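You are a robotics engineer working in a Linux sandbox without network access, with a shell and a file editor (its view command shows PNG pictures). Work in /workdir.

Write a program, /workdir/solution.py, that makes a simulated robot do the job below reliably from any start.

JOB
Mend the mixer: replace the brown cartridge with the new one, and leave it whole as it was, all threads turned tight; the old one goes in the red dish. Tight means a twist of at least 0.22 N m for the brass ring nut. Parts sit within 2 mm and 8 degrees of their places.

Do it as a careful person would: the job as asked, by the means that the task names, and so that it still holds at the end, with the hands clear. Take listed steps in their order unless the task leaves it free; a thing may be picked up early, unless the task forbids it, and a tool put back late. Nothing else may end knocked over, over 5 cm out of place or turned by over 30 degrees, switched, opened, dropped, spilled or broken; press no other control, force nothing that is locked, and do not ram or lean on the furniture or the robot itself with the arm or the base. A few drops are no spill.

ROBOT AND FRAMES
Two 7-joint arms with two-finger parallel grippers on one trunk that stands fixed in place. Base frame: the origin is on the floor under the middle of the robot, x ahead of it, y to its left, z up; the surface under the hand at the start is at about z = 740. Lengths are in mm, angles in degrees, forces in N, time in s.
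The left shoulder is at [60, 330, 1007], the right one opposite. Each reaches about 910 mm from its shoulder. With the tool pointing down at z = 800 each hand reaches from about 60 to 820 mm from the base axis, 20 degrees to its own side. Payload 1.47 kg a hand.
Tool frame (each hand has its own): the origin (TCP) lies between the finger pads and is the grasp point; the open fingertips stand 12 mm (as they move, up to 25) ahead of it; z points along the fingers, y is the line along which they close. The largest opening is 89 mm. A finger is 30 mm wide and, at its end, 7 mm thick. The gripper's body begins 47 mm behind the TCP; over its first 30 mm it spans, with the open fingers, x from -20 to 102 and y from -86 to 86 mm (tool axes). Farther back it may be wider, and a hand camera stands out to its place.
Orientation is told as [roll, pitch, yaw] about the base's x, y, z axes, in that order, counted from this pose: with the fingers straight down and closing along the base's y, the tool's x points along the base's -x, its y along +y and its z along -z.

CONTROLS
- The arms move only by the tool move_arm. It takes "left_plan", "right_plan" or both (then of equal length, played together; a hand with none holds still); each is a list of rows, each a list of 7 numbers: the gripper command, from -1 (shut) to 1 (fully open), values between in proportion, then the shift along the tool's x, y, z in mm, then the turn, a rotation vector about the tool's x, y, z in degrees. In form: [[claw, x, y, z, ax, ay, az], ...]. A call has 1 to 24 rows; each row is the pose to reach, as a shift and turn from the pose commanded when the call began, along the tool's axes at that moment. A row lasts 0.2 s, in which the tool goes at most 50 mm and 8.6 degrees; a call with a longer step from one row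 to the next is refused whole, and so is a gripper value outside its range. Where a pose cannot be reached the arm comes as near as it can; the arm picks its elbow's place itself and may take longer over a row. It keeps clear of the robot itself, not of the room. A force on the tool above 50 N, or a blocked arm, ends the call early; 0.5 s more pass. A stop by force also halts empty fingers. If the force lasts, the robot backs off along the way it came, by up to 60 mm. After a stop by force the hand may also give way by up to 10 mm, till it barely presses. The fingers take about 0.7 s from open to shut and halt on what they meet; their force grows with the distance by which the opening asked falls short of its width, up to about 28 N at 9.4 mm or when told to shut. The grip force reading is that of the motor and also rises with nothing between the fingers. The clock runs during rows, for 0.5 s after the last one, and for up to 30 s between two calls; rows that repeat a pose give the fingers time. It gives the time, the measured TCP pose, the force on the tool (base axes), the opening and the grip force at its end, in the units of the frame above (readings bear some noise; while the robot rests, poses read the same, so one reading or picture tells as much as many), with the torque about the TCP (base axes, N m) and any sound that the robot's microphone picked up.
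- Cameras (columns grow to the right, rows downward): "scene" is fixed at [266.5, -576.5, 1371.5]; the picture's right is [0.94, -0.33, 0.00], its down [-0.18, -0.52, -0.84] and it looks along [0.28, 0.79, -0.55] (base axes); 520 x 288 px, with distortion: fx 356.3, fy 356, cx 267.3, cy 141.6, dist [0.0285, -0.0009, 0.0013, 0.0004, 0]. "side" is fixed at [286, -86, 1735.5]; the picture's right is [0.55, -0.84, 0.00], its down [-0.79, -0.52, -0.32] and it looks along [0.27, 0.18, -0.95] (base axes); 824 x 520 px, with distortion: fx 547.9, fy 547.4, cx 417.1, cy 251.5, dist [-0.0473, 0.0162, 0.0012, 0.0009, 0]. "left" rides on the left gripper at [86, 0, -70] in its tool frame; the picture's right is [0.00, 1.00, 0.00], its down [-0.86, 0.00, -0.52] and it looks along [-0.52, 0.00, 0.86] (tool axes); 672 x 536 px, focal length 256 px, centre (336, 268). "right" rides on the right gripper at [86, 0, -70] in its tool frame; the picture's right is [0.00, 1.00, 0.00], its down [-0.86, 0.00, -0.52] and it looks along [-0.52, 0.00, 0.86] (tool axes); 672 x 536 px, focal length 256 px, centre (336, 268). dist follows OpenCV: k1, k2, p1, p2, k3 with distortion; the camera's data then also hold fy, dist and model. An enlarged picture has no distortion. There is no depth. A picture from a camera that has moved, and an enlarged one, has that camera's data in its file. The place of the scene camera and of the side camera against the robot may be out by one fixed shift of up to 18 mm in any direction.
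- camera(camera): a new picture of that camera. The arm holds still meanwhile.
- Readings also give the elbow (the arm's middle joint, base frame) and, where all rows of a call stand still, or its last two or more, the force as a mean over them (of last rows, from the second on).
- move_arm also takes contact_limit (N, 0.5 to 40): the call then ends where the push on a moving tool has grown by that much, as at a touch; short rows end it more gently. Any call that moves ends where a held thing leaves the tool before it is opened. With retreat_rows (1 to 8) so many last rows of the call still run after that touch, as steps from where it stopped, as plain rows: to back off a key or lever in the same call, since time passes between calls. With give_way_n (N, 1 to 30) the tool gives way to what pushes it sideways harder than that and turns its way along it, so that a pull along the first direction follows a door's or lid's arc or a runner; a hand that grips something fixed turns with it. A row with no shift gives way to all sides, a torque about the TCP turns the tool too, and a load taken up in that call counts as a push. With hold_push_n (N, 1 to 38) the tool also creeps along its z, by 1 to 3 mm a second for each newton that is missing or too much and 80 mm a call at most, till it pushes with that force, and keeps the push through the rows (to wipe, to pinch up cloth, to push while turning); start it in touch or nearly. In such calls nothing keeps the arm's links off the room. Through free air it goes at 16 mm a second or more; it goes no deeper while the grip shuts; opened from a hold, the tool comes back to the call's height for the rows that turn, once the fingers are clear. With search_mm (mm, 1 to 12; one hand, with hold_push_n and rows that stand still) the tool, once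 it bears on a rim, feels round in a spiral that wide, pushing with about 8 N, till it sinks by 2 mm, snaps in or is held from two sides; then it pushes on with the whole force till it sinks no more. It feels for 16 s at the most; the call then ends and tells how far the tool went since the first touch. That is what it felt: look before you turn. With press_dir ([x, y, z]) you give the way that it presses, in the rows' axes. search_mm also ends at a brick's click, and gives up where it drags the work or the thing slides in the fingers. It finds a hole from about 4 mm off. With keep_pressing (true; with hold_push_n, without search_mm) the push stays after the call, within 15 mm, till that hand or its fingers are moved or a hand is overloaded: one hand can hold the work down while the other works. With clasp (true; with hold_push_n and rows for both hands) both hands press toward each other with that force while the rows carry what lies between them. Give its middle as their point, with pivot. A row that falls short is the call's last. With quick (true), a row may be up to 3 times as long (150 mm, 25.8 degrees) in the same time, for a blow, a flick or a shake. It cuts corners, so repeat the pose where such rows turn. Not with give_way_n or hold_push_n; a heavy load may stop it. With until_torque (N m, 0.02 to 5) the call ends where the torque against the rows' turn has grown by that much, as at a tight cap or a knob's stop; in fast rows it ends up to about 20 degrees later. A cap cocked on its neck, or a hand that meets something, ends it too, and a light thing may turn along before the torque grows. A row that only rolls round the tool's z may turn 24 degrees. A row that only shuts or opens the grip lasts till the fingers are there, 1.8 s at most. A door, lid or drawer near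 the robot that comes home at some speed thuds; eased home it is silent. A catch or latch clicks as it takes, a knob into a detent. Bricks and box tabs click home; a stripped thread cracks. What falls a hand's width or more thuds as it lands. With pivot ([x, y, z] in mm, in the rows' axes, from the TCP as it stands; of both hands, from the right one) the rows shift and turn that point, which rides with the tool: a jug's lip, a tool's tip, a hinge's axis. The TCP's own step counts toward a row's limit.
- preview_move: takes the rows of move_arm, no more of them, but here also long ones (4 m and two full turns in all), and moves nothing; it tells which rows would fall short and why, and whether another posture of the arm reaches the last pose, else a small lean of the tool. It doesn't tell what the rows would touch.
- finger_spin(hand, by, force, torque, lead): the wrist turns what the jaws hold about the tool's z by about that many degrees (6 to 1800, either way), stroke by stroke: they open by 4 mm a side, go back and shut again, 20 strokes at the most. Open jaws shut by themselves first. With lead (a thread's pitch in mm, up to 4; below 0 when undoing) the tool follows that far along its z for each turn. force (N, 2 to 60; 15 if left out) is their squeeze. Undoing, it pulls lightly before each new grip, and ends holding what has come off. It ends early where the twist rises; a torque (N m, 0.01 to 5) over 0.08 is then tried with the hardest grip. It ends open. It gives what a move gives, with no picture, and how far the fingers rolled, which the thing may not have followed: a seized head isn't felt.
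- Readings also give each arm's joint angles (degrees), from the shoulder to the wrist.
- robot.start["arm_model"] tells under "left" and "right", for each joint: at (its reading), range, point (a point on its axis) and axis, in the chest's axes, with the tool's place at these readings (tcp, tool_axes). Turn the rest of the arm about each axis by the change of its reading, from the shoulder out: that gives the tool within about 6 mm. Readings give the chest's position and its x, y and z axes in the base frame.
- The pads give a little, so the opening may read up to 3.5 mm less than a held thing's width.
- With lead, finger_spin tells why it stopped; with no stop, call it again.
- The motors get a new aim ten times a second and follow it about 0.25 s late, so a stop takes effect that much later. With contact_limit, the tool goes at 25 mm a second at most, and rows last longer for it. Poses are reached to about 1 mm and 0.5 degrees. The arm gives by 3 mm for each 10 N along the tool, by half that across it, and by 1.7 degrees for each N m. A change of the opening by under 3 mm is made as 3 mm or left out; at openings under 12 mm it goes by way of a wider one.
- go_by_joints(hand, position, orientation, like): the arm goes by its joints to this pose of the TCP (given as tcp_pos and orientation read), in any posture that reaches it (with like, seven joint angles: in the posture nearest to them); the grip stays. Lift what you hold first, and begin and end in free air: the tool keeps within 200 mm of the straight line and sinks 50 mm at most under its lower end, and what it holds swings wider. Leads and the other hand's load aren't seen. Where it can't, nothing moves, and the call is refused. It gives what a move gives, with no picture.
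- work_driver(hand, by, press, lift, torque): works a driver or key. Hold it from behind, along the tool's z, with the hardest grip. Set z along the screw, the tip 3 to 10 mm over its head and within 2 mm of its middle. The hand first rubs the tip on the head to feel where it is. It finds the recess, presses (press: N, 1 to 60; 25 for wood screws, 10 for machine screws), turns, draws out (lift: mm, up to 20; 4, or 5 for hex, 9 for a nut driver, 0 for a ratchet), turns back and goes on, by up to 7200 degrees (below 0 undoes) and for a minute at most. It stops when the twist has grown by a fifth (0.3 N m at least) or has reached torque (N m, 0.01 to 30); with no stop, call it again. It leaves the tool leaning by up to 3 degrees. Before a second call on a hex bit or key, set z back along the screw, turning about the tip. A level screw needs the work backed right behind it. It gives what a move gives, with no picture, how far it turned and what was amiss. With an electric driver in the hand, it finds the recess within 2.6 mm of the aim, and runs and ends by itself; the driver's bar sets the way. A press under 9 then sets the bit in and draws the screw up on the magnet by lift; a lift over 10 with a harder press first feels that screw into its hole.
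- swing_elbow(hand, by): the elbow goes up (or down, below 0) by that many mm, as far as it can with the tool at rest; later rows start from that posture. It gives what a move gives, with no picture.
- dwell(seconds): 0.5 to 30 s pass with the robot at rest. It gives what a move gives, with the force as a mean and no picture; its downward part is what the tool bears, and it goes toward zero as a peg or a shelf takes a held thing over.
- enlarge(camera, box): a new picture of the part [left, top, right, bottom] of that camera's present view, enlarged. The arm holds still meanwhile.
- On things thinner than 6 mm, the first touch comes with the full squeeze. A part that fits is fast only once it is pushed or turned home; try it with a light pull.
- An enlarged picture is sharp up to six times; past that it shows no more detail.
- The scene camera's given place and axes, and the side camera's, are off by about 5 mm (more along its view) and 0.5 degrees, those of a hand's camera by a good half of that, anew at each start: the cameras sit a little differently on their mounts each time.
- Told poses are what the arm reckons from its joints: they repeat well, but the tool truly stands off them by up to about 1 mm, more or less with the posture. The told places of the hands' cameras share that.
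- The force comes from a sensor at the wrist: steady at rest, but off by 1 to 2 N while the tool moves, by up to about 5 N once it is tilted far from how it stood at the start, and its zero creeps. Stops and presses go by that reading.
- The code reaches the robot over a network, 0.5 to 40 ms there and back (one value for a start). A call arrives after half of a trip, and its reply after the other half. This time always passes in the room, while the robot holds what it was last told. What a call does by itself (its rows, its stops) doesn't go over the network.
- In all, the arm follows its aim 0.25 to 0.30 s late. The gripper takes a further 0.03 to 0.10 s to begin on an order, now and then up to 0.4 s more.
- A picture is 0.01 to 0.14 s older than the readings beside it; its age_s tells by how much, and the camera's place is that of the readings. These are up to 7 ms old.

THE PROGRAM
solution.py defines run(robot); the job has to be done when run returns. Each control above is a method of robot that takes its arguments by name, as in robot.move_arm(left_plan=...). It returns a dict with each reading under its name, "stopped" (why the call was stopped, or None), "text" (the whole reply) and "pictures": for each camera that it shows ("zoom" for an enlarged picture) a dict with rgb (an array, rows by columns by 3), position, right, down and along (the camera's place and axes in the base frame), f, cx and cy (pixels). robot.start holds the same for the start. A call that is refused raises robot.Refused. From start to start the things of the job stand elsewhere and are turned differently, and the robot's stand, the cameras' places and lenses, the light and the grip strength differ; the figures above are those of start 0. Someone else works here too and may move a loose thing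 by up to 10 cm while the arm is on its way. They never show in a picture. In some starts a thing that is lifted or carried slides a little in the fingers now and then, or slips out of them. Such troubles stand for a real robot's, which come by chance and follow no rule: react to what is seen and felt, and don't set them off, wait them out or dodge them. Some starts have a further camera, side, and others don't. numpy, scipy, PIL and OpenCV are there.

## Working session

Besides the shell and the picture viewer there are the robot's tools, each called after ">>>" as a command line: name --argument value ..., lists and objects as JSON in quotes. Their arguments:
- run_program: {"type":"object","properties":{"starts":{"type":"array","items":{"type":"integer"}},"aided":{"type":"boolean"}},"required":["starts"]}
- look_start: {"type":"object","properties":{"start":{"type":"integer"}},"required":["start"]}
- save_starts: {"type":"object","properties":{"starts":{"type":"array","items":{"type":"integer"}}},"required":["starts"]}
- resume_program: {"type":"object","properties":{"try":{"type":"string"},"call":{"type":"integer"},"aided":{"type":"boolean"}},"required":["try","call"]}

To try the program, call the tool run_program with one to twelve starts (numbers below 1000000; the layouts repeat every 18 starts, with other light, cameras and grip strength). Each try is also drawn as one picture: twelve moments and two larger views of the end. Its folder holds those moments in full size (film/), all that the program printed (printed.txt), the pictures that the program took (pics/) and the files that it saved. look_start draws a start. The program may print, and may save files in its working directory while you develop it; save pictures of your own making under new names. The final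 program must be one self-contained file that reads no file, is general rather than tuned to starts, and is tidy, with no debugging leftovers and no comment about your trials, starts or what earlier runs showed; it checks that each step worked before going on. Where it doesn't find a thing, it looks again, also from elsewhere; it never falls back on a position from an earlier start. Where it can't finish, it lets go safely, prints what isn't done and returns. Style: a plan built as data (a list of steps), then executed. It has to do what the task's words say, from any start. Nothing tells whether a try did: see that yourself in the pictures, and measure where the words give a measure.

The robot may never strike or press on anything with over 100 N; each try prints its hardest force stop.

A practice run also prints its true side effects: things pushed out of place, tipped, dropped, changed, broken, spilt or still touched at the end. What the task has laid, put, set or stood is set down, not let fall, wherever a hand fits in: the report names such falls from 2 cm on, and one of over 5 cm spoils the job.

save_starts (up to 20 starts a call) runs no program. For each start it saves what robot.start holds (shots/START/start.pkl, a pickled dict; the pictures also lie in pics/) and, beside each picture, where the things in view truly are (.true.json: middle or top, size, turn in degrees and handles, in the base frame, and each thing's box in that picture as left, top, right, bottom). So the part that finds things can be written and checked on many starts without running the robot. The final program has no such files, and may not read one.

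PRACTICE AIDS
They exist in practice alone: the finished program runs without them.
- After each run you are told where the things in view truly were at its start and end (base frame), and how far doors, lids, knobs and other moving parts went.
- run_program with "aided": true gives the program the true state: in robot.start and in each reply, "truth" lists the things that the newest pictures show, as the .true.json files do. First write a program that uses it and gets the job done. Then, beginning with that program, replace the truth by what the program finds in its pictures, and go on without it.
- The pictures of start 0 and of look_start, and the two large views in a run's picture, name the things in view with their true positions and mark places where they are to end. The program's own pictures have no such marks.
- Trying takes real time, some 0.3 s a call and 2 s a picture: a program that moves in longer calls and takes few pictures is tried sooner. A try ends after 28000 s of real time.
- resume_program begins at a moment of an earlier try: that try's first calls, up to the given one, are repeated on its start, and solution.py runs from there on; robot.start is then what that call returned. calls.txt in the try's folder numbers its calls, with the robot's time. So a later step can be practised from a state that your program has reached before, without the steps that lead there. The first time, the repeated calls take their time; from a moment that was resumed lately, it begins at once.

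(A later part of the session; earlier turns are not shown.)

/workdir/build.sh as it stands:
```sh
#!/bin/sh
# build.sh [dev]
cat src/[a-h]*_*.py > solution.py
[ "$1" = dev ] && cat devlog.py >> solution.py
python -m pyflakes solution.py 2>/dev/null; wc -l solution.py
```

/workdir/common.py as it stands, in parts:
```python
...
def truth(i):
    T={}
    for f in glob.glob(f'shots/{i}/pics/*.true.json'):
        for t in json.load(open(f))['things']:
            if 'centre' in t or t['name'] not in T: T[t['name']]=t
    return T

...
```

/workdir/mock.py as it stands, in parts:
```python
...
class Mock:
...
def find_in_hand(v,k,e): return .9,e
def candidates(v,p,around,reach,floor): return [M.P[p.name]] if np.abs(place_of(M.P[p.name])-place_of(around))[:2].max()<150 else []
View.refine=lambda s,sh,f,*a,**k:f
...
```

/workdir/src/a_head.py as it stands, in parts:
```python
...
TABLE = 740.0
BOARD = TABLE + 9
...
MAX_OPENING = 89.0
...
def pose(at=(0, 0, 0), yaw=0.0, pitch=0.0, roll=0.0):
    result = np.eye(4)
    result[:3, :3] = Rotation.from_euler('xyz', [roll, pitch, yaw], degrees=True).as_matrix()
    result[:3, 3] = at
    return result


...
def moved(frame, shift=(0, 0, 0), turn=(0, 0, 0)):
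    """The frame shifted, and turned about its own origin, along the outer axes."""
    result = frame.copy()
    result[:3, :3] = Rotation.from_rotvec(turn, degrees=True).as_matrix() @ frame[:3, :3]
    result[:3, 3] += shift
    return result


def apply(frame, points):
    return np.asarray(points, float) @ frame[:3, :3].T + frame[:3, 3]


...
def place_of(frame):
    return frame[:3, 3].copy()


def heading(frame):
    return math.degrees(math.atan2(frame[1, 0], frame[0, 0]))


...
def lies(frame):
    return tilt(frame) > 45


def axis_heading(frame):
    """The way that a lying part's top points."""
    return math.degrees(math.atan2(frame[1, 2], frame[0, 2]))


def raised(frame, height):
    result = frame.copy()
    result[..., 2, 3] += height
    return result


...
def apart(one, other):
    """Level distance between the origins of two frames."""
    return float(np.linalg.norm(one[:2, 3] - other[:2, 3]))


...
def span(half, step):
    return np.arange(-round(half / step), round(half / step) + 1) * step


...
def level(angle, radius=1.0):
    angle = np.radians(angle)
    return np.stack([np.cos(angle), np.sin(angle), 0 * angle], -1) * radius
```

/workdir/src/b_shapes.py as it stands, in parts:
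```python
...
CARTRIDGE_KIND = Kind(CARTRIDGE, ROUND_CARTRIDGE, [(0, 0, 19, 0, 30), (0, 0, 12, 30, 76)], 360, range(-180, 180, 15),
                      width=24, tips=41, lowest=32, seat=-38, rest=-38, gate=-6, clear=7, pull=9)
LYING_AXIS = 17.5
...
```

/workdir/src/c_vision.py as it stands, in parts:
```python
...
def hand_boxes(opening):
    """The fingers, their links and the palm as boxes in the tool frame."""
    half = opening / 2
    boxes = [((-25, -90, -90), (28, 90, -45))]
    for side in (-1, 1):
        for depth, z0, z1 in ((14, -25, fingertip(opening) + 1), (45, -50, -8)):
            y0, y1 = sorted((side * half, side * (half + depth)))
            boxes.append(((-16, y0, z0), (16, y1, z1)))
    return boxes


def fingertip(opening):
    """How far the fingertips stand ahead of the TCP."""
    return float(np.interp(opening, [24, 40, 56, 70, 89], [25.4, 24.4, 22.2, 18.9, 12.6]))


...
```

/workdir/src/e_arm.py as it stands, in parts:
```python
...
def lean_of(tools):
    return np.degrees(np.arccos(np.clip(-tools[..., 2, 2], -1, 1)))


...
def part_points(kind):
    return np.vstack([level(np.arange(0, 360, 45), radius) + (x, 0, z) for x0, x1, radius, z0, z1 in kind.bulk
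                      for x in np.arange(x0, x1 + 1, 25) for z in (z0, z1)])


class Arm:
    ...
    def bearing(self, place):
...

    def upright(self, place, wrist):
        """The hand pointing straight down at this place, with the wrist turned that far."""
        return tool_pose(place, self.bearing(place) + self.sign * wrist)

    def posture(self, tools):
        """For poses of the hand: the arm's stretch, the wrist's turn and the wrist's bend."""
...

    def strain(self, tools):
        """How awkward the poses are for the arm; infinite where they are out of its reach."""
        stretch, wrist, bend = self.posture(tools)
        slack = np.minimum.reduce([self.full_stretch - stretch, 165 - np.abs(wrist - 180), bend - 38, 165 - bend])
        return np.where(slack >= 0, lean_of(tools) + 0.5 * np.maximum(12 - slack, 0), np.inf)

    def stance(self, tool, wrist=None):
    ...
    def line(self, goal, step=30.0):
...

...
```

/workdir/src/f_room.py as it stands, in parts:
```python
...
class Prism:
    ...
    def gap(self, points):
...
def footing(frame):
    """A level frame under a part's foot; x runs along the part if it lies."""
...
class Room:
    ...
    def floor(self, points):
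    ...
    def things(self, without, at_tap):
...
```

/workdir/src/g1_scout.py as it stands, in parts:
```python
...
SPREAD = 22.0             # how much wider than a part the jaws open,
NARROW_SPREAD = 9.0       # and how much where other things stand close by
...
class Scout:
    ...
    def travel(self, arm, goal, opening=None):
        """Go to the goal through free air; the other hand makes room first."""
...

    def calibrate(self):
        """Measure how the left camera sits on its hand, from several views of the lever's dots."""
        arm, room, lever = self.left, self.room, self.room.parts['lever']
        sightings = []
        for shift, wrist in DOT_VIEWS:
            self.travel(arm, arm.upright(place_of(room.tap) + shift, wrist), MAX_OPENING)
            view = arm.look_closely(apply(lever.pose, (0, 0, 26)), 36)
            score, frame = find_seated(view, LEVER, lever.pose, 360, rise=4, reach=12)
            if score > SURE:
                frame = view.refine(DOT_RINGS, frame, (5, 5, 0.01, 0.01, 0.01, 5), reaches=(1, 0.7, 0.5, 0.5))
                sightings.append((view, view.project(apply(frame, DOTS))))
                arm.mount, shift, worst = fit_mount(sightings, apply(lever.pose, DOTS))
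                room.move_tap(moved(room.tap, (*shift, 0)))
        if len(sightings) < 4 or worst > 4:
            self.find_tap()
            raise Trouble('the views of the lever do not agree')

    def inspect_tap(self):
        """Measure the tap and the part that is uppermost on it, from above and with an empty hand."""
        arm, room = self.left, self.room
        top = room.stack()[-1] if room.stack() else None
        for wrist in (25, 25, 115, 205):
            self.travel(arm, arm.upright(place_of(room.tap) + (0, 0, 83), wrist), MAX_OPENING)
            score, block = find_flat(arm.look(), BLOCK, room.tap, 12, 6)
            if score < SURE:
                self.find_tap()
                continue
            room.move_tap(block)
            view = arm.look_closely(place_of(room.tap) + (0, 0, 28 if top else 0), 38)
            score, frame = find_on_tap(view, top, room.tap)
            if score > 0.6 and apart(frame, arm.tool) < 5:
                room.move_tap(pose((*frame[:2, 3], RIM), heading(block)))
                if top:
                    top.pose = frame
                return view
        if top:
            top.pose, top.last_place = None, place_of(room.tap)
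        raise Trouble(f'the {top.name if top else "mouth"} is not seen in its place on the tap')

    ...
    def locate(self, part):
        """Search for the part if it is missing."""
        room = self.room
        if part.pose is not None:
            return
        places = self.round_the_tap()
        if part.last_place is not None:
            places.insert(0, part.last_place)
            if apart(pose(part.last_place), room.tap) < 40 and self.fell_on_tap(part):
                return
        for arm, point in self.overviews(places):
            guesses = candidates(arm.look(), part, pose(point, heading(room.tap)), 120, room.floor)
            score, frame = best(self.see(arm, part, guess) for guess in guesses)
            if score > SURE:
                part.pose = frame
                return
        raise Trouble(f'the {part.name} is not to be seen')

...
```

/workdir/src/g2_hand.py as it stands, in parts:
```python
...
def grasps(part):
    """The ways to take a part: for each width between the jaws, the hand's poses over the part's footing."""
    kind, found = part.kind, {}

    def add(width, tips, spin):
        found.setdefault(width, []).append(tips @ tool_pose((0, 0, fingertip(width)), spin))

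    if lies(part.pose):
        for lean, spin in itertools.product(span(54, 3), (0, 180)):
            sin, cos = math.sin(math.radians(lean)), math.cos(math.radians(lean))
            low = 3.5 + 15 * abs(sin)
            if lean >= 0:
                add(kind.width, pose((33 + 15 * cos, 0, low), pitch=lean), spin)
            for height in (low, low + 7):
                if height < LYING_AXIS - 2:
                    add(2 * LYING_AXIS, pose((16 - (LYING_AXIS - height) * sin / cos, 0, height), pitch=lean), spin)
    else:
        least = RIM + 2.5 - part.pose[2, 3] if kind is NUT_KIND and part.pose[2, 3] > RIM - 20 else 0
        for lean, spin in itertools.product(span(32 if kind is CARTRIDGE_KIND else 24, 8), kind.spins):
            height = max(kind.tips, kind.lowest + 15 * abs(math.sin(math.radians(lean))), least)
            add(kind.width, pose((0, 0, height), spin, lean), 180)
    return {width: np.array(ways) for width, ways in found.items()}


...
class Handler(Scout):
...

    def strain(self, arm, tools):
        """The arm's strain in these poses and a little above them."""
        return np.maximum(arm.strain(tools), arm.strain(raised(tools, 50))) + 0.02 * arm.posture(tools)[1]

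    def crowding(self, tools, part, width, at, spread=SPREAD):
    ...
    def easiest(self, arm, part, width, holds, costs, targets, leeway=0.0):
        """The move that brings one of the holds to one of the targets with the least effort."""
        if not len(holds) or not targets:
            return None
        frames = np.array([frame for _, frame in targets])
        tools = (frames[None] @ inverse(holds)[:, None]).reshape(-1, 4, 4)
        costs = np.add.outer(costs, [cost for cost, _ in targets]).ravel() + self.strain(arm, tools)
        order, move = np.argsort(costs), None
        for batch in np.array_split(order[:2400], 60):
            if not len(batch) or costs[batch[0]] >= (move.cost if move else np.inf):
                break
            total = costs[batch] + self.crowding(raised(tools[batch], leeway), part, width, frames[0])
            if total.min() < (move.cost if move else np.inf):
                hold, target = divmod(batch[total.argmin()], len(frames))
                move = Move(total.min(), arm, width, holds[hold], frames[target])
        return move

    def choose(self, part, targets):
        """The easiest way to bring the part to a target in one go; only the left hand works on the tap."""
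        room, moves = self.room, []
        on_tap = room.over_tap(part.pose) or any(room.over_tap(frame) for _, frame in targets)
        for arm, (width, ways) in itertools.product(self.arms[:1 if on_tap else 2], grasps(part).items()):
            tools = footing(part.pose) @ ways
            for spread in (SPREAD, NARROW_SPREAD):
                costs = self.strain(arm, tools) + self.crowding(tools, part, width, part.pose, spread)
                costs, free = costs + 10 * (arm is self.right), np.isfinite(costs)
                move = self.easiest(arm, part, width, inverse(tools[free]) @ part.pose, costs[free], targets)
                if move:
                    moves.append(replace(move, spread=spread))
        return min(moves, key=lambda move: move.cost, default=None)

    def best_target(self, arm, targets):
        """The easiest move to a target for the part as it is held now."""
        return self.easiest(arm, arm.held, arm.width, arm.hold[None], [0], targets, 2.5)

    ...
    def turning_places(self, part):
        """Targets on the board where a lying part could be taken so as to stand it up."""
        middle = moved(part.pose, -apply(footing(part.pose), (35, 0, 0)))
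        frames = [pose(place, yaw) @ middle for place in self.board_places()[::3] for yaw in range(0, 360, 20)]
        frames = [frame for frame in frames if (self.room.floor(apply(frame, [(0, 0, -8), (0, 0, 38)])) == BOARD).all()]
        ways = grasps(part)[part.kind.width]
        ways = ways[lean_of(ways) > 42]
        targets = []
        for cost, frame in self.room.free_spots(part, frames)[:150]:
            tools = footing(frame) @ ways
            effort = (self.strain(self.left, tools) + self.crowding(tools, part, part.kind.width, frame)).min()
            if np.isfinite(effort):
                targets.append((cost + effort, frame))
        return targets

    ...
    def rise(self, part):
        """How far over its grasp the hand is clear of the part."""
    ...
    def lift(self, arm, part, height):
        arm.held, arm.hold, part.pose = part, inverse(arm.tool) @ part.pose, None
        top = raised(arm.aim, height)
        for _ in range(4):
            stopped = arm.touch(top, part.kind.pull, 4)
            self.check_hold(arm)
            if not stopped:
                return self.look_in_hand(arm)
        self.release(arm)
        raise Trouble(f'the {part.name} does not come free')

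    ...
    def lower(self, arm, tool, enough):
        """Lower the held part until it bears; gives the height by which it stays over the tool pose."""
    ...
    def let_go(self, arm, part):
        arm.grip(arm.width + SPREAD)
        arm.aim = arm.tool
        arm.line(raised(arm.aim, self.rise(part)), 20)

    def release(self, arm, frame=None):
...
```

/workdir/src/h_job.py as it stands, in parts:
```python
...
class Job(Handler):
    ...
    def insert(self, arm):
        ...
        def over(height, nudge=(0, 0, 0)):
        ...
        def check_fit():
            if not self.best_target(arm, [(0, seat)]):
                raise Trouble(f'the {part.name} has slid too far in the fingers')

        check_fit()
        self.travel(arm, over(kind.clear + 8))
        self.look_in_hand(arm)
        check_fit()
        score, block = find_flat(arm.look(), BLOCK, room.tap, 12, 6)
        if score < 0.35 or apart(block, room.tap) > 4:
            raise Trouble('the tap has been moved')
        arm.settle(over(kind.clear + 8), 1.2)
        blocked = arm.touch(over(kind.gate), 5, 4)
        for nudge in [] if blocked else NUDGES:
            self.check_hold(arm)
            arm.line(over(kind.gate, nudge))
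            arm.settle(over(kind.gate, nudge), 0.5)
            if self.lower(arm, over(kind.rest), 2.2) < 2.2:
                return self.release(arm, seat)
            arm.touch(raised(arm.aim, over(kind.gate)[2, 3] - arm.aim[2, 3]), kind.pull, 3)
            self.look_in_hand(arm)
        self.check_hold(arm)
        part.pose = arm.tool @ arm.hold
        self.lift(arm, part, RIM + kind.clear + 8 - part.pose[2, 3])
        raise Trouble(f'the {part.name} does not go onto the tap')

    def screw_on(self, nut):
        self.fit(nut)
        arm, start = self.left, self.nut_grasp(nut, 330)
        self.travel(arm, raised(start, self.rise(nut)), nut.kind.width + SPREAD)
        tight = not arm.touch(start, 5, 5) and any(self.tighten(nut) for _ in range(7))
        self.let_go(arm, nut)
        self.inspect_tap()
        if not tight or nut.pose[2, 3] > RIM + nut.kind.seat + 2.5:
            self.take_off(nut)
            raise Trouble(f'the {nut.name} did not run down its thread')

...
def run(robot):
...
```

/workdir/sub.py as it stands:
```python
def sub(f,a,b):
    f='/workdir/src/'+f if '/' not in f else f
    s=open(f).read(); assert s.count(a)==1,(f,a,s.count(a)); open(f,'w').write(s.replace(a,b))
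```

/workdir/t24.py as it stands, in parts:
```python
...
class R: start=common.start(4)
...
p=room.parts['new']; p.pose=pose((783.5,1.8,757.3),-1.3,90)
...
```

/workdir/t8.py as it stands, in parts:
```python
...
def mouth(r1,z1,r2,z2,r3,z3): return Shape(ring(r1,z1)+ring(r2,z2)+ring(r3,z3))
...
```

```bash
cd /workdir && python - <<'E'
from sub import sub
sub('c_vision.py', '''    """The fingers, their links and the palm as boxes in the tool frame."""
    half = opening / 2
    boxes = [((-25, -90, -90), (28, 90, -45))]
    for side in (-1, 1):
        for depth, z0, z1 in ((14, -25, fingertip(opening) + 1), (45, -50, -8)):
            y0, y1 = sorted((side * half, side * (half + depth)))
            boxes.append(((-16, y0, z0), (16, y1, z1)))
''', '''    """The palm, the fingers and their links as boxes in the tool frame."""
    half, tip = opening / 2, fingertip(opening)
    boxes = [((-25, -90, -90), (28, 90, -45))]
    for side in (-1, 1):
        for depth, back, front in ((12, 40, -1), (20, 52, 37), (32, 62, 48), (45, 70, 58)):
            y0, y1 = sorted((side * half, side * (half + depth)))
            boxes.append(((-16, y0, tip - back), (16, y1, tip - front)))
''')
sub('e_arm.py', '''    def strain(self, tools):
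''', '''    def strain(self, tools, leeway=0.0):
''')
sub('e_arm.py', '''        return np.where(slack >= 0, lean_of(tools) + 0.5 * np.maximum(12 - slack, 0), np.inf)
''', '''        return np.where(slack >= -leeway, lean_of(tools) + np.maximum(14 - slack, 0), np.inf)

    def within_reach(self, tool):
        """The pose, leaned outward about the TCP if it is too far off as it is."""
        outward = level(self.bearing(place_of(tool)) - 90)
        leaned = (moved(tool, turn=outward * lean) for lean in range(12))
        return next((other for other in leaned if self.posture(other)[0] <= self.full_stretch + 3), tool)
''')
sub('g1_scout.py', "self.travel(arm, arm.upright(place_of(room.tap) + shift, wrist), MAX_OPENING)", "self.hover(shift, wrist)")
sub('g1_scout.py', "self.travel(arm, arm.upright(place_of(room.tap) + (0, 0, 83), wrist), MAX_OPENING)", "self.hover((0, 0, 83), wrist)")
sub('g1_scout.py', '''    def calibrate(self):
''', '''    def hover(self, shift, wrist):
        """Hold the open left hand at this shift from the tap's mouth."""
        arm = self.left
        self.travel(arm, arm.within_reach(arm.upright(place_of(self.room.tap) + shift, wrist)), MAX_OPENING)

    def calibrate(self):
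''')
sub('g2_hand.py', "span(32 if kind is CARTRIDGE_KIND else 24, 8)", "span(32 if kind is CARTRIDGE_KIND else 24, 4)")
sub('g2_hand.py', '''    def strain(self, arm, tools):
        """The arm's strain in these poses and a little above them."""
        return np.maximum(arm.strain(tools), arm.strain(raised(tools, 50))) + 0.02 * arm.posture(tools)[1]
''', '''    def strain(self, arm, tools, leeway=0.0):
        """The arm's strain in these poses and a little above them."""
        worst = np.maximum(arm.strain(tools, leeway), arm.strain(raised(tools, 50), leeway))
        return worst + 0.02 * arm.posture(tools)[1]
''')
sub('g2_hand.py', ".ravel() + self.strain(arm, tools)", ".ravel() + self.strain(arm, tools, leeway)")
sub('g2_hand.py', "[0], targets, 2.5)", "[0], targets, leeway=3.5)")
sub('g2_hand.py', "        top = raised(arm.aim, height)\n", "        top = arm.within_reach(raised(arm.aim, height))\n")
sub('g2_hand.py', "        arm.line(raised(arm.aim, self.rise(part)), 20)", "        arm.line(arm.within_reach(raised(arm.aim, self.rise(part))), 20)")
sub('h_job.py', "self.travel(arm, raised(start, self.rise(nut)), nut.kind.width + SPREAD)", "self.travel(arm, arm.within_reach(raised(start, self.rise(nut))), nut.kind.width + SPREAD)")
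sub('h_job.py', '''BLOCK, room.tap, 12, 6)
        if score < 0.35 or apart(block, room.tap) > 4:
''', '''BLOCK, room.tap, 100, 15)
        if score > 0.65 and apart(block, room.tap) > 4:
''')
sub('h_job.py', '''            if self.lower(arm, over(kind.rest), 2.2) < 2.2:
                return self.release(arm, seat)
''', '''            short = self.lower(arm, over(kind.rest), 2.2)
            if short < -8:
                break
            if short < 2.2:
                return self.release(arm, seat)
''')
E
./build.sh dev; python t24.py | awk '$0~/st 6[123]/' | head -n 12
cat > fuzz.py <<'E'
exec(open('mock.py').read().split("if __name__")[0])
import io,contextlib
def trial(seed):
    global M
    rng=np.random.default_rng(seed);st=int(rng.integers(18));T=common.truth(st);ax=np.array(T['chrome dome cover']['centre'],float)
    d=T.get('red dish');dish=pose((*(d.get('centre') or d['top'])[:2],BOARD),d['yaw']+90)
    for _ in range(200):
        m=Mock(st,dish=dish);R=m.room;p=R.parts['new'];f=m.P['new cartridge']
        sh=level(rng.uniform(0,360),rng.uniform(20,100))
        if rng.random()<.4 or lies(f):
            a=rng.uniform(0,360) if not lies(f) else axis_heading(f)+rng.uniform(-30,30)
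            f=pose(place_of(f)+sh,a,90)@pose(yaw=rng.uniform(0,360));fl=R.floor(apply(f,[(0,0,0),(0,0,30)]));f[2,3]=fl[0]+17.5
        else:
            f=pose(place_of(f)+sh,rng.uniform(0,360));fl=R.floor(place_of(f)+level(np.arange(0,360,90),12));f[2,3]=fl[0]
        if np.ptp(fl)>0 or fl[0] not in (TABLE,BOARD): continue
        p.pose=None;P=apply(f,part_points(p.kind))*(1,1,0)+(0,0,BOARD)
        if min(t.gap(P).min() for t in R.things(p,False))>3 and P[:,0].max()<ax[0]+215: break
    M=Mock(st,new=f,dish=dish);os.makedirs(f'/tmp/fz{seed}',exist_ok=True);os.chdir(f'/tmp/fz{seed}');o=io.StringIO();t0=time.time()
    try:
        with contextlib.redirect_stdout(o): run(M)
    finally: os.chdir('/workdir')
    L=o.getvalue().strip().split('\n')
    print(seed,'st',st,'lying' if lies(f) else 'stand',np.round(place_of(f)-ax)[:2],round(axis_heading(f)) if lies(f) else '','t %.0f cpu %.0f picks %d'%(M.t,time.time()-t0,M.picks),M.notes[:1],'OK' if L[-1].startswith('The mixer') else 'FAIL',set(L[:-1]) or '',flush=True)
for seed in range(int(sys.argv[1]),int(sys.argv[2])): trial(seed)
E
(OMP_NUM_THREADS=1 OPENBLAS_NUM_THREADS=1 timeout 560 python fuzz.py 0 40 > /tmp/f1.txt 2>&1 &  OMP_NUM_THREADS=1 OPENBLAS_NUM_THREADS=1 timeout 560 python fuzz.py 40 80 > /tmp/f2.txt 2>&1; wait); cat /tmp/f1.txt /tmp/f2.txt | cut -c1-220
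```

```text
1713 solution.py
left 35.0 [790.   2. 772.] [ -1. -33.   0.] st 615 612 wr 40 b 39 | thing -6 leaf 41 floor -0.5
left 35.0 [790.   2. 772.] [179.  33.   0.] st 615 612 wr 220 b 39 | thing -1 leaf 41 floor 1.4
left 35.0 [791.   2. 772.] [ -1. -30.  -0.] st 624 621 wr 36 b 44 | thing -5 leaf 40 floor -0.5
left 35.0 [791.   2. 772.] [179.  30.   0.] st 624 621 wr 216 b 44 | thing -0 leaf 40 floor 1.4
left 35.0 [792.   2. 772.] [ -1. -27.   0.] st 632 631 wr 33 b 50 | thing -5 leaf 39 floor -0.5
left 35.0 [792.   2. 772.] [179.  27.   0.] st 632 631 wr 213 b 50 | thing 1 leaf 39 floor 1.5
right 35.0 [789.   2. 772.] [ -1. -36.   0.] st 611 608 wr 49 b 36 | thing -5 leaf 42 floor -0.5
right 35.0 [789.   2. 772.] [179.  36.   0.] st 611 608 wr 229 b 36 | thing -2 leaf 42 floor 1.4
right 35.0 [790.   2. 772.] [ -1. -33.   0.] st 619 616 wr 44 b 41 | thing -6 leaf 41 floor -0.5
right 35.0 [790.   2. 772.] [179.  33.   0.] st 619 616 wr 224 b 41 | thing -1 leaf 41 floor 1.4
right 35.0 [791.   2. 772.] [ -1. -30.  -0.] st 627 625 wr 40 b 46 | thing -5 leaf 40 floor -0.5
right 35.0 [791.   2. 772.] [179.  30.   0.] st 627 625 wr 220 b 46 | thing -0 leaf 40 floor 1.4
0 st 15 lying [-35. -96.] -67 t 459 cpu 7 picks 8 [] OK 
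1 st 8 lying [ 105. -153.] 33 t 479 cpu 8 picks 8 [] OK 
2 st 15 lying [-23. -96.] -123 t 457 cpu 8 picks 8 [] OK 
3 st 14 stand [135. -90.]  t 447 cpu 6 picks 7 [] OK 
4 st 13 stand [ 117. -186.]  t 459 cpu 6 picks 7 [] OK 
5 st 12 lying [  85. -161.] 19 t 35 cpu 7 picks 0 [] FAIL {'stand the new cartridge ready: no hand can get at the new cartridge'}
6 st 8 lying [  89. -169.] 34 t 482 cpu 8 picks 8 [] OK 
7 st 17 lying [ 86. -49.] -19 t 34 cpu 7 picks 0 [] FAIL {'stand the new cartridge ready: no hand can get at the new cartridge'}
8 st 12 stand [ 108. -108.]  t 495 cpu 7 picks 8 [] OK 
9 st 7 stand [  55. -150.]  t 407 cpu 4 picks 6 [] OK 
10 st 13 stand [  36. -233.]  t 454 cpu 6 picks 7 [] OK 
11 st 2 stand [  21. -119.]  t 402 cpu 4 picks 6 [] OK 
12 st 11 stand [  47. -220.]  t 464 cpu 6 picks 7 [] OK 
13 st 16 lying [  45. -186.] 28 t 477 cpu 10 picks 8 [] OK 
14 st 2 stand [  13. -106.]  t 398 cpu 4 picks 6 [] OK 
15 st 16 lying [  84. -109.] 83 t 482 cpu 7 picks 8 [] OK 
16 st 9 lying [ 137. -214.] -71 t 34 cpu 7 picks 0 [] FAIL {'stand the new cartridge ready: no hand can get at the new cartridge'}
17 st 13 lying [103. -97.] 77 t 34 cpu 7 picks 0 [] FAIL {'stand the new cartridge ready: no hand can get at the new cartridge'}
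18 st 16 stand [  14. -126.]  t 398 cpu 4 picks 6 [] OK 
19 st 10 lying [ 113. -180.] 112 t 33 cpu 7 picks 0 [] FAIL {'stand the new cartridge ready: no hand can get at the new cartridge'}
20 st 16 stand [ -36. -112.]  t 388 cpu 4 picks 6 [] OK 
21 st 5 stand [  15. -136.]  t 401 cpu 4 picks 6 [] OK 
22 st 13 stand [ 157. -159.]  t 475 cpu 6 picks 7 [] OK 
23 st 0 lying [ -42. -129.] -125 t 33 cpu 8 picks 0 [] FAIL {'stand the new cartridge ready: no hand can get at the new cartridge'}
24 st 6 stand [ -11. -144.]  t 398 cpu 4 picks 6 [] OK 
25 st 9 lying [ 112. -151.] 1 t 479 cpu 9 picks 8 [] OK 
26 st 15 stand [-30. -94.]  t 447 cpu 6 picks 7 [] OK 
27 st 0 lying [  13. -103.] -20 t 470 cpu 7 picks 7 [] OK 
28 st 11 lying [ 122. -248.] 18 t 503 cpu 9 picks 8 [] OK 
29 st 16 stand [  55. -100.]  t 404 cpu 5 picks 6 [] OK 
30 st 1 stand [  44. -144.]  t 472 cpu 7 picks 8 [] OK 
31 st 9 stand [ 142. -121.]  t 470 cpu 6 picks 7 [] OK 
32 st 15 lying [ -77. -141.] -113 t 462 cpu 9 picks 8 ['reach left [553.28 170.32 978.06] 341 28'] OK 
33 st 15 lying [  -4. -110.] 6 t 34 cpu 7 picks 0 [] FAIL {'stand the new cartridge ready: no hand can get at the new cartridge'}
34 st 1 stand [  96. -184.]  t 469 cpu 7 picks 8 [] OK 
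35 st 1 stand [ -23. -132.]  t 455 cpu 7 picks 8 [] OK 
36 st 6 stand [ -29. -126.]  t 400 cpu 4 picks 6 [] OK 
37 st 2 stand [  49. -186.]  t 398 cpu 4 picks 6 [] OK 
38 st 4 lying [107. -61.] 26 t 486 cpu 9 picks 9 [] OK 
39 st 17 lying [115. -57.] -9 t 445 cpu 7 picks 8 [] OK 
40 st 10 stand [  29. -154.]  t 405 cpu 4 picks 6 [] OK 
41 st 11 stand [  64. -224.]  t 464 cpu 6 picks 7 [] OK 
42 st 1 stand [ -13. -123.]  t 456 cpu 7 picks 8 [] OK 
43 st 9 stand [  96. -145.]  t 451 cpu 6 picks 7 [] OK 
44 st 12 stand [ 114. -119.]  t 488 cpu 7 picks 8 [] OK 
45 st 16 stand [ -87. -133.]  t 399 cpu 4 picks 6 [] OK 
46 st 9 stand [ 112. -132.]  t 471 cpu 6 picks 7 [] OK 
47 st 1 stand [ 96. -72.]  t 491 cpu 7 picks 8 [] OK 
48 st 2 stand [ 106. -215.]  t 443 cpu 6 picks 7 [] OK 
49 st 0 stand [ -66. -133.]  t 402 cpu 4 picks 6 [] OK 
50 st 14 stand [ 160. -229.]  t 455 cpu 6 picks 7 [] OK 
51 st 6 lying [  30. -143.] -77 t 459 cpu 5 picks 7 [] OK 
52 st 17 lying [  38. -116.] -16 t 474 cpu 8 picks 8 [] OK 
53 st 13 stand [  60. -198.]  t 425 cpu 6 picks 7 [] OK 
54 st 5 stand [  15. -152.]  t 407 cpu 5 picks 6 [] OK 
55 st 17 lying [ 119. -116.] -19 t 446 cpu 8 picks 8 [] OK 
56 st 6 stand [ 142. -171.]  t 453 cpu 6 picks 7 [] OK 
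57 st 1 lying [ -17. -139.] 142 t 491 cpu 8 picks 9 [] OK 
58 st 9 lying [ 104. -178.] -56 t 34 cpu 7 picks 0 [] FAIL {'stand the new cartridge ready: no hand can get at the new cartridge'}
59 st 14 lying [ 142. -200.] 67 t 478 cpu 9 picks 8 [] OK 
60 st 3 stand [ 96. -94.]  t 504 cpu 7 picks 8 [] OK 
61 st 7 stand [ -44. -137.]  t 399 cpu 4 picks 6 [] OK 
62 st 8 lying [ 115. -293.] 17 t 476 cpu 9 picks 8 [] OK 
63 st 8 lying [  87. -179.] 34 t 483 cpu 8 picks 8 [] OK 
64 st 9 lying [  50. -155.] -51 t 469 cpu 10 picks 8 [] OK 
65 st 3 lying [  22. -104.] -21 t 501 cpu 11 picks 9 [] OK 
66 st 16 stand [ -16. -143.]  t 397 cpu 4 picks 6 [] OK 
67 st 14 lying [ 171. -130.] -145 t 557 cpu 3 picks 0 [] FAIL {'stand the new cartridge ready: the new cartridge is not to be seen'}
68 st 8 lying [ 116. -306.] -6 t 478 cpu 11 picks 8 [] OK 
69 st 0 stand [-111. -120.]  t 400 cpu 4 picks 6 [] OK 
70 st 11 stand [  54. -239.]  t 462 cpu 6 picks 7 [] OK 
71 st 17 lying [  13. -103.] -37 t 449 cpu 7 picks 8 [] OK 
72 st 17 lying [132. -87.] -6 t 463 cpu 7 picks 8 [] OK 
73 st 14 stand [ 114. -135.]  t 454 cpu 6 picks 7 [] OK 
74 st 3 stand [  -1. -108.]  t 436 cpu 6 picks 7 [] OK 
75 st 11 stand [ 103. -134.]  t 476 cpu 6 picks 7 [] OK 
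76 st 10 stand [ 150. -168.]  t 449 cpu 6 picks 7 [] OK 
77 st 1 lying [  32. -168.] 115 t 484 cpu 9 picks 9 [] OK 
78 st 13 stand [ 122. -183.]  t 452 cpu 6 picks 7 [] OK 
79 st 1 lying [  48. -176.] -17 t 504 cpu 11 picks 9 [] OK 
```

```bash
cd /workdir && python - <<'E'
from sub import sub
sub('c_vision.py', "((12, 40, -1), (20, 52, 37), (32, 62, 48), (45, 70, 58))", "((8, 16, -1), (12, 38, 16), (20, 52, 37), (32, 62, 48), (45, 70, 58))")
sub('g2_hand.py', '''        for lean, spin in itertools.product(span(54, 3), (0, 180)):
            sin, cos = math.sin(math.radians(lean)), math.cos(math.radians(lean))
            low = 3.5 + 15 * abs(sin)
            if lean >= 0:
                add(kind.width, pose((33 + 15 * cos, 0, low), pitch=lean), spin)
            for height in (low, low + 7):
                if height < LYING_AXIS - 2:
                    add(2 * LYING_AXIS, pose((16 - (LYING_AXIS - height) * sin / cos, 0, height), pitch=lean), spin)
''', '''        for lean, roll, spin in itertools.product(span(54, 3), span(24, 6), (0, 180)):
            (cos, sin, _), (upright, aslant, _) = level(lean), level(abs(roll))
            axis = pose((0, 0, LYING_AXIS), roll=roll)
            for width, gap in ((kind.width, 3.5), (2 * LYING_AXIS, 3.5), (2 * LYING_AXIS, 10)):
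                corner = (LYING_AXIS - gap - (width / 2 + 12) * aslant) / upright
                depth = corner - 15 * abs(sin)
                along = 33 + 15 * cos if width == kind.width else 16 - depth * sin / cos
                if corner > 4 and (lean >= 0 or width > kind.width):
                    add(width, axis @ pose((along, 0, -depth), pitch=lean), spin)
''')
sub('g2_hand.py', '''            tools = footing(part.pose) @ ways
            for spread in (SPREAD, NARROW_SPREAD):
''', '''            tools = footing(part.pose) @ ways
            tools = tools[np.isfinite(self.strain(arm, tools))]
            for spread in (SPREAD, NARROW_SPREAD):
''')
sub('g2_hand.py', "        ways = ways[lean_of(ways) > 42]\n", "        ways = ways[(lean_of(ways) > 42) & (np.abs(ways[:, 2, 1]) < 0.01)]\n")
E
cat >> fuzz.py <<'E'
E
sed -i 's/^for seed in range(int(sys.argv\[1\]),int(sys.argv\[2\])): trial(seed)/for seed in eval(sys.argv[1]): trial(seed)/' fuzz.py
export OMP_NUM_THREADS=1 OPENBLAS_NUM_THREADS=1; (timeout 560 python fuzz.py 5,7,16,17,19,0,1 > /tmp/f1.txt 2>&1 & timeout 560 python fuzz.py 23,33,58,67,32,38 > /tmp/f2.txt 2>&1; wait); cat /tmp/f1.txt /tmp/f2.txt | cut -c1-220
```

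```text
5 st 12 lying [  85. -161.] 19 t 541 cpu 15 picks 9 [] OK 
7 st 17 lying [ 86. -49.] -19 t 447 cpu 10 picks 8 [] OK 
16 st 9 lying [ 137. -214.] -71 t 488 cpu 7 picks 7 [] OK 
17 st 13 lying [103. -97.] 77 t 477 cpu 12 picks 8 [] OK 
19 st 10 lying [ 113. -180.] 112 t 459 cpu 6 picks 7 [] OK 
0 st 15 lying [-35. -96.] -67 t 459 cpu 8 picks 8 [] OK 
1 st 8 lying [ 105. -153.] 33 t 482 cpu 15 picks 8 [] OK 
23 st 0 lying [ -42. -129.] -125 t 33 cpu 26 picks 0 [] FAIL {'stand the new cartridge ready: no hand can get at the new cartridge'}
33 st 15 lying [  -4. -110.] 6 t 479 cpu 14 picks 9 [] OK 
58 st 9 lying [ 104. -178.] -56 t 466 cpu 8 picks 7 [] OK 
67 st 14 lying [ 171. -130.] -145 t 557 cpu 3 picks 0 [] FAIL {'stand the new cartridge ready: the new cartridge is not to be seen'}
32 st 15 lying [ -77. -141.] -113 t 462 cpu 9 picks 8 ['reach left [553.28 170.32 978.06] 341 28'] OK 
38 st 4 lying [107. -61.] 26 t 485 cpu 11 picks 9 [] OK 
```

```bash
cd /workdir && python - <<'E'
from sub import sub
sub('g1_scout.py', "pose(point, heading(room.tap)), 120, room.floor)", "pose(point, heading(room.tap)), 180, room.floor)")
sub('/workdir/mock.py', "[:2].max()<150", "[:2].max()<reach+30")
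E
./build.sh dev; export OMP_NUM_THREADS=1 OPENBLAS_NUM_THREADS=1; (python fuzz.py 67, & python mock.py 1 4 17; wait)
```

```text
1715 solution.py
The mixer is mended and the old cartridge is in the dish.
1 t 471 cpu 8 picks 8 []
67 st 14 lying [ 171. -130.] -145 t 461 cpu 8 picks 7 [] OK 
The mixer is mended and the old cartridge is in the dish.
4 t 451 cpu 12 picks 8 []
The mixer is mended and the old cartridge is in the dish.
17 t 453 cpu 10 picks 8 []
```

>>> run_program --starts '[22,37,20,21,24,33]'

```text
start 22: the program ran to its end; ended at 182 s after 87 calls; force stops 0; side effects: mixer cartridge is still touched; picture: runs/015_start22/film.png
truly, at the start (base frame, mm): new cartridge middle [822.0, 1.0, 757.0], turned 89.0 degrees; chrome dome cover middle [677.0, 140.0, 867.0], turned -90.0 degrees; chrome mixer lever middle [646.0, 140.0, 891.0], turned -90.0 degrees; red dish top [714.0, -78.0, 753.0], turned 81.0 degrees
truly, at the end (base frame, mm): new cartridge middle [822.0, 2.0, 792.0], turned 89.0 degrees; chrome dome cover middle [677.0, 140.0, 867.0], turned -90.0 degrees; chrome mixer lever middle [646.0, 140.0, 891.0], turned -90.0 degrees; red dish top [714.0, -78.0, 753.0], turned 81.0 degrees; red dish middle [714.0, -78.0, 760.0], turned 81.0 degrees; mixer tap leaflet middle [988.0, 36.0, 873.0], turned -75.0 degrees; mixer tap body middle [653.0, 140.0, 803.0], turned -90.0 degrees; blue work board middle [655.0, 140.0, 744.0], turned -90.0 degrees
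stand the new cartridge ready: the new cartridge cannot be set down where it should go
stand the new cartridge ready: the new cartridge cannot be set down where it should go
stand the new cartridge ready: the new cartridge cannot be set down where it should go
stand the new cartridge ready: the new cartridge cannot be set down where it should go
stand the new cartridge ready: the new cartridge cannot be set down where it should go
stand the new cartridge ready: the new cartridge cannot be set down where it should go
Not done: stand the new cartridge ready; pull off the lever; pull off the dome; unscrew the ring nut; put the old cartridge in the dish; set the new cartridge in; screw the ring nut tight; snap the dome on; snap the lever on; see that the old cartridge is in the dish.
take the hands away: the new cartridge cannot be set down where it should go
take the hands away: the new cartridge cannot be set down where it should go
take the hands away: the new cartridge cannot be set down where it should go

start 37: the program ran to its end; ended at 638 s after 362 calls; force stops 0; side effects: none; picture: runs/015_start37/film.png
truly, at the start (base frame, mm): new cartridge middle [746.0, -116.0, 787.0], turned 120.0 degrees; chrome dome cover middle [677.0, 40.0, 867.0], turned -90.0 degrees; chrome mixer lever middle [646.0, 40.0, 891.0], turned -90.0 degrees; red dish top [625.0, -172.0, 753.0], turned -90.0 degrees; red dish middle [625.0, -172.0, 760.0], turned -90.0 degrees; mixer tap body middle [653.0, 40.0, 803.0], turned -90.0 degrees; blue work board middle [655.0, 40.0, 744.0], turned -90.0 degrees
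truly, at the end (base frame, mm): new cartridge middle [677.0, 40.0, 857.0], turned -91.0 degrees; chrome dome cover middle [678.0, 40.0, 867.0], turned -91.0 degrees; chrome mixer lever middle [647.0, 41.0, 891.0], turned -93.0 degrees; brown cartridge middle [615.0, -171.0, 791.0], turned -110.0 degrees; red dish top [626.0, -172.0, 753.0], turned -90.0 degrees
The mixer is mended and the old cartridge is in the dish.

start 20: the program ran to its end; ended at 536 s after 336 calls; force stops 0; side effects: none; picture: runs/015_start20/film.png
truly, at the start (base frame, mm): new cartridge middle [639.0, -74.0, 787.0], turned 47.0 degrees; chrome dome cover middle [577.0, 90.0, 867.0], turned -90.0 degrees; chrome mixer lever middle [546.0, 90.0, 891.0], turned -90.0 degrees; red dish top [525.0, -122.0, 753.0], turned -90.0 degrees; red dish middle [525.0, -122.0, 760.0], turned -90.0 degrees; mixer tap body middle [553.0, 90.0, 803.0], turned -90.0 degrees; blue work board middle [555.0, 90.0, 744.0], turned -90.0 degrees
truly, at the end (base frame, mm): new cartridge middle [577.0, 89.0, 857.0], turned -90.0 degrees; chrome dome cover middle [579.0, 90.0, 867.0], turned -90.0 degrees; chrome mixer lever middle [547.0, 89.0, 891.0], turned -90.0 degrees; brown cartridge middle [518.0, -120.0, 791.0], turned -119.0 degrees; red dish top [526.0, -122.0, 753.0], turned -90.0 degrees; yellow duster middle [570.0, -657.0, 979.0], its own corners [[563.0, -557.0, 892.0], [556.0, -751.0, 898.0], [587.0, -746.0, 898.0], [572.0, -557.0, 905.0]], 8% lying open; red dish middle [526.0, -122.0, 760.0], turned -90.0 degrees
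The mixer is mended and the old cartridge is in the dish.

start 21: the program ran to its end; ended at 655 s after 373 calls; force stops 0; side effects: none; picture: runs/015_start21/film.png
truly, at the start (base frame, mm): new cartridge middle [649.0, -108.0, 787.0], turned -125.0 degrees; chrome dome cover middle [577.0, -10.0, 867.0], turned -90.0 degrees; chrome mixer lever middle [546.0, -10.0, 891.0], turned -90.0 degrees; red dish top [632.0, -226.0, 753.0], turned 13.0 degrees; mixer tap body middle [553.0, -10.0, 803.0], turned -90.0 degrees; red dish middle [632.0, -226.0, 760.0], turned 13.0 degrees; blue work board middle [555.0, -10.0, 744.0], turned -90.0 degrees
truly, at the end (base frame, mm): new cartridge middle [576.0, -10.0, 857.0], turned -89.0 degrees; chrome dome cover middle [577.0, -10.0, 867.0], turned -91.0 degrees; chrome mixer lever middle [546.0, -11.0, 891.0], turned -89.0 degrees; brown cartridge middle [634.0, -226.0, 791.0], turned -164.0 degrees; red dish top [632.0, -226.0, 753.0], turned 13.0 degrees
The mixer is mended and the old cartridge is in the dish.

start 24: the program ran to its end; ended at 949 s after 706 calls; force stops 0; side effects: none; picture: runs/015_start24/film.png
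truly, at the start (base frame, mm): new cartridge middle [721.0, -41.0, 787.0], turned 4.0 degrees; chrome dome cover middle [677.0, 140.0, 867.0], turned -90.0 degrees; chrome mixer lever middle [646.0, 140.0, 891.0], turned -90.0 degrees; red dish top [625.0, -72.0, 753.0], turned -90.0 degrees; mixer tap body middle [653.0, 140.0, 803.0], turned -90.0 degrees; red dish middle [625.0, -72.0, 760.0], turned -90.0 degrees; blue work board middle [655.0, 140.0, 744.0], turned -90.0 degrees
truly, at the end (base frame, mm): new cartridge middle [652.0, 292.0, 787.0], turned -133.0 degrees; chrome dome cover middle [578.0, 390.0, 759.0], turned -70.0 degrees; chrome mixer lever middle [718.0, 393.0, 762.0], turned 149.0 degrees; red dish top [625.0, -72.0, 753.0], turned -90.0 degrees
stand the new cartridge ready: the new cartridge slipped out of the fingers
pull off the lever: the lever slipped out of the fingers
unscrew the ring nut: the ring nut slipped out of the fingers
unscrew the ring nut: the ring nut is not to be seen
unscrew the ring nut: the ring nut is not to be seen
unscrew the ring nut: the ring nut is not to be seen
unscrew the ring nut: the ring nut is not to be seen
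unscrew the ring nut: the ring nut is not to be seen
Not done: unscrew the ring nut; put the old cartridge in the dish; set the new cartridge in; screw the ring nut tight; snap the dome on; snap the lever on; see that the old cartridge is in the dish.

start 33: the program ran to its end; ended at 569 s after 342 calls; force stops 0; side effects: none; picture: runs/015_start33/film.png
truly, at the start (base frame, mm): new cartridge middle [645.0, 21.0, 787.0], turned -166.0 degrees; chrome dome cover middle [677.0, 140.0, 867.0], turned -90.0 degrees; chrome mixer lever middle [646.0, 140.0, 891.0], turned -90.0 degrees; red dish top [701.0, -72.0, 753.0], turned 103.0 degrees
truly, at the end (base frame, mm): new cartridge middle [677.0, 140.0, 857.0], turned -92.0 degrees; chrome dome cover middle [678.0, 140.0, 867.0], turned -91.0 degrees; chrome mixer lever middle [647.0, 142.0, 891.0], turned -92.0 degrees; brown cartridge middle [700.0, -73.0, 791.0], turned -97.0 degrees; red dish top [701.0, -72.0, 753.0], turned 103.0 degrees
The mixer is mended and the old cartridge is in the dish.
```

```bash
cd /workdir; sed -n '24,75p' runs/015_start22/trace.txt | cut -c1-210
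```

```text
  18   45.3   find_flat(DISH, P[953.2, 23.8, 740.0, 153.0, 0.0], 48, 90) -> (0.42, P[959.4, 48.5, 740.0, 149.1, 0.0])
  18   45.3   find_dish(P[654.6, 136.1, 749.0, -180.0, 0.0]) -> (0.84, P[711.4, -80.2, 749.0, 171.4, 0.0])
  18   45.3 carry_out(stand the new cartridge ready)
  18   45.3   locate(new cartridge)
  19   46.7     travel(left, T[673.5, -7.6, 957.2, 1.4, -6.9, -4.0], 89.00) -> None at T[672.3, -8.6, 958.0, 1.2, -7.0, -3.9] w 88.8 F [0.0, 0.0, 0.0] tw 0.00 
  20   46.7     candidates(new cartridge, P[696.6, -20.4, 769.0, 179.7, 0.0], 180) -> list4
  21   46.7     find_part(new cartridge, P[782.6, -0.4, 757.5, 0.0, 90.0]) -> (0.75, P[784.1, 1.6, 757.3, -1.4, 90.1])
  22   46.7     find_part(new cartridge, P[796.6, -0.4, 740.0, 179.7, 0.0]) -> (0.30, P[800.8, 1.2, 740.0, -70.9, 0.0])
  23   46.7     find_part(new cartridge, P[780.6, 1.6, 740.0, 179.7, 0.0]) -> (0.19, P[780.8, 2.1, 740.0, 102.4, 0.0])
  24   46.7     find_part(new cartridge, P[752.6, 1.6, 766.5, 0.0, 90.0]) -> (0.22, P[754.4, 8.8, 766.5, -13.9, 90.0])
  24   46.7   choose(new cartridge, list1) -> None
  24   46.7   parking(new cartridge) -> list288
  24   46.7   choose(new cartridge, list288) -> None
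  24   46.7   turning_places(new cartridge) -> list39
  24   46.7   choose(new cartridge, list39) -> Move(130 left hold P[-15.2, -13.7, 8.1, 42.0, 68.9] -> P[634.8, 276.5, 766.5, 98.6, 90.1])
  24   46.7   pick(new cartridge, Move(130 left hold P[-15.2, -13.7, 8.1, 42.0, 68.9] -> P[634.8, 276.5, 766.5, 98.6, 90.1]))
  26   59.6     travel(left, T[792.4, 5.7, 825.3, -176.8, 20.5, 12.8], 57.00) -> None at T[791.7, 4.7, 825.4, -177.0, 20.6, 12.7] w 56.7 F [0.2, 0.4, 0.4] tw -0.04 
  27   59.6     find_part(new cartridge, P[784.1, 1.6, 757.3, -1.4, 90.1]) -> (0.69, P[784.2, 2.5, 757.0, -1.2, 90.1])
  28   60.7     settle(left, T[792.4, 6.6, 825.0, -176.6, 20.5, 12.8], 1.20) -> None at T[792.9, 6.7, 825.3, -176.5, 20.6, 12.8] w 56.7 F [0.2, 0.6, 0.0] tw -0.05 
  29   63.2     touch(left, T[792.4, 6.6, 777.0, -176.6, 20.5, 12.8], 5, 5) -> False at T[792.5, 6.5, 777.3, -176.5, 20.6, 12.8] w 56.7 F [0.2, 0.5, 0.6] tw -0.05 
  30   63.2     find_part(new cartridge, P[784.2, 2.5, 757.0, -1.2, 90.1]) -> (0.00, P[783.8, 2.5, 756.7, -1.4, 90.1])
  31   64.6   = pick -> False
  31   64.6   locate(new cartridge)
  33   72.3     travel(left, T[736.5, 24.1, 951.6, 6.7, -13.8, -8.2], 89.00) -> None at T[736.6, 23.9, 952.1, 6.8, -13.9, -8.4] w 88.8 F [0.9, 0.2, -0.1] tw -0.03 
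  34   72.3     candidates(new cartridge, P[784.2, 2.5, 769.0, 179.7, 0.0], 180) -> list3
  35   72.3     find_part(new cartridge, P[782.2, 0.5, 757.5, 0.0, 90.0]) -> (0.72, P[784.1, 2.0, 757.3, -1.5, 90.1])
  36   72.3     find_part(new cartridge, P[800.2, 2.5, 740.0, 179.7, 0.0]) -> (0.29, P[801.0, 1.8, 740.0, -101.5, 0.0])
  37   72.3     find_part(new cartridge, P[840.2, 6.5, 757.5, 180.0, 90.0]) -> (0.18, P[839.4, 6.3, 757.5, 178.7, 90.0])
  37   72.3   locate(new cartridge)
  37   72.3   choose(new cartridge, list1) -> None
  37   72.3   parking(new cartridge) -> list288
  37   72.3   choose(new cartridge, list288) -> None
  37   72.3   turning_places(new cartridge) -> list39
  37   72.3   choose(new cartridge, list39) -> Move(129 left hold P[12.0, -16.5, 8.1, 126.0, 68.9] -> P[659.7, 276.5, 766.5, 98.5, 90.1])
  37   72.3   pick(new cartridge, Move(129 left hold P[12.0, -16.5, 8.1, 126.0, 68.9] -> P[659.7, 276.5, 766.5, 98.5, 90.1]))
  39   84.7     travel(left, T[792.4, 6.1, 825.2, -176.9, 20.5, 12.8], 57.00) -> None at T[792.0, 6.1, 824.8, -177.1, 20.5, 12.8] w 56.7 F [0.1, 0.4, -0.1] tw -0.03 
  40   84.7     find_part(new cartridge, P[784.1, 2.0, 757.3, -1.5, 90.1]) -> (0.00, P[783.9, 2.6, 756.9, -1.3, 90.1])
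  40   84.7   = pick -> False
  40   84.7   locate(new cartridge)
  42   92.8     travel(left, T[736.4, 23.6, 951.6, 6.6, -13.8, -8.2], 89.00) -> None at T[736.8, 23.7, 951.3, 6.4, -13.7, -8.3] w 88.8 F [0.3, 0.4, -0.1] tw -0.03 
  43   92.8     candidates(new cartridge, P[784.1, 2.0, 769.0, 179.7, 0.0], 180) -> list4
  44   92.8     find_part(new cartridge, P[782.1, 0.0, 757.5, 0.0, 90.0]) -> (0.70, P[783.5, 1.7, 757.2, -1.6, 90.1])
  45   92.8     find_part(new cartridge, P[802.1, 2.0, 740.0, 179.7, 0.0]) -> (0.29, P[800.3, 1.5, 740.0, -90.5, 0.1])
  46   92.8     find_part(new cartridge, P[754.1, 0.0, 766.5, 0.0, 90.0]) -> (0.21, P[755.4, -4.8, 766.5, 11.0, 90.0])
  47   92.8     find_part(new cartridge, P[812.1, 0.0, 757.5, 180.0, 90.0]) -> (0.31, P[813.5, 0.9, 757.4, 178.4, 90.0])
  47   92.8   locate(new cartridge)
  47   92.8   choose(new cartridge, list1) -> None
  47   92.8   parking(new cartridge) -> list288
  47   92.8   choose(new cartridge, list288) -> None
  47   92.8   turning_places(new cartridge) -> list39
  47   92.8   choose(new cartridge, list39) -> Move(129 left hold P[12.0, -16.5, 8.1, 126.0, 68.9] -> P[659.7, 276.5, 766.5, 98.4, 90.1])
  47   92.8   pick(new cartridge, Move(129 left hold P[12.0, -16.5, 8.1, 126.0, 68.9] -> P[659.7, 276.5, 766.5, 98.4, 90.1]))
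```

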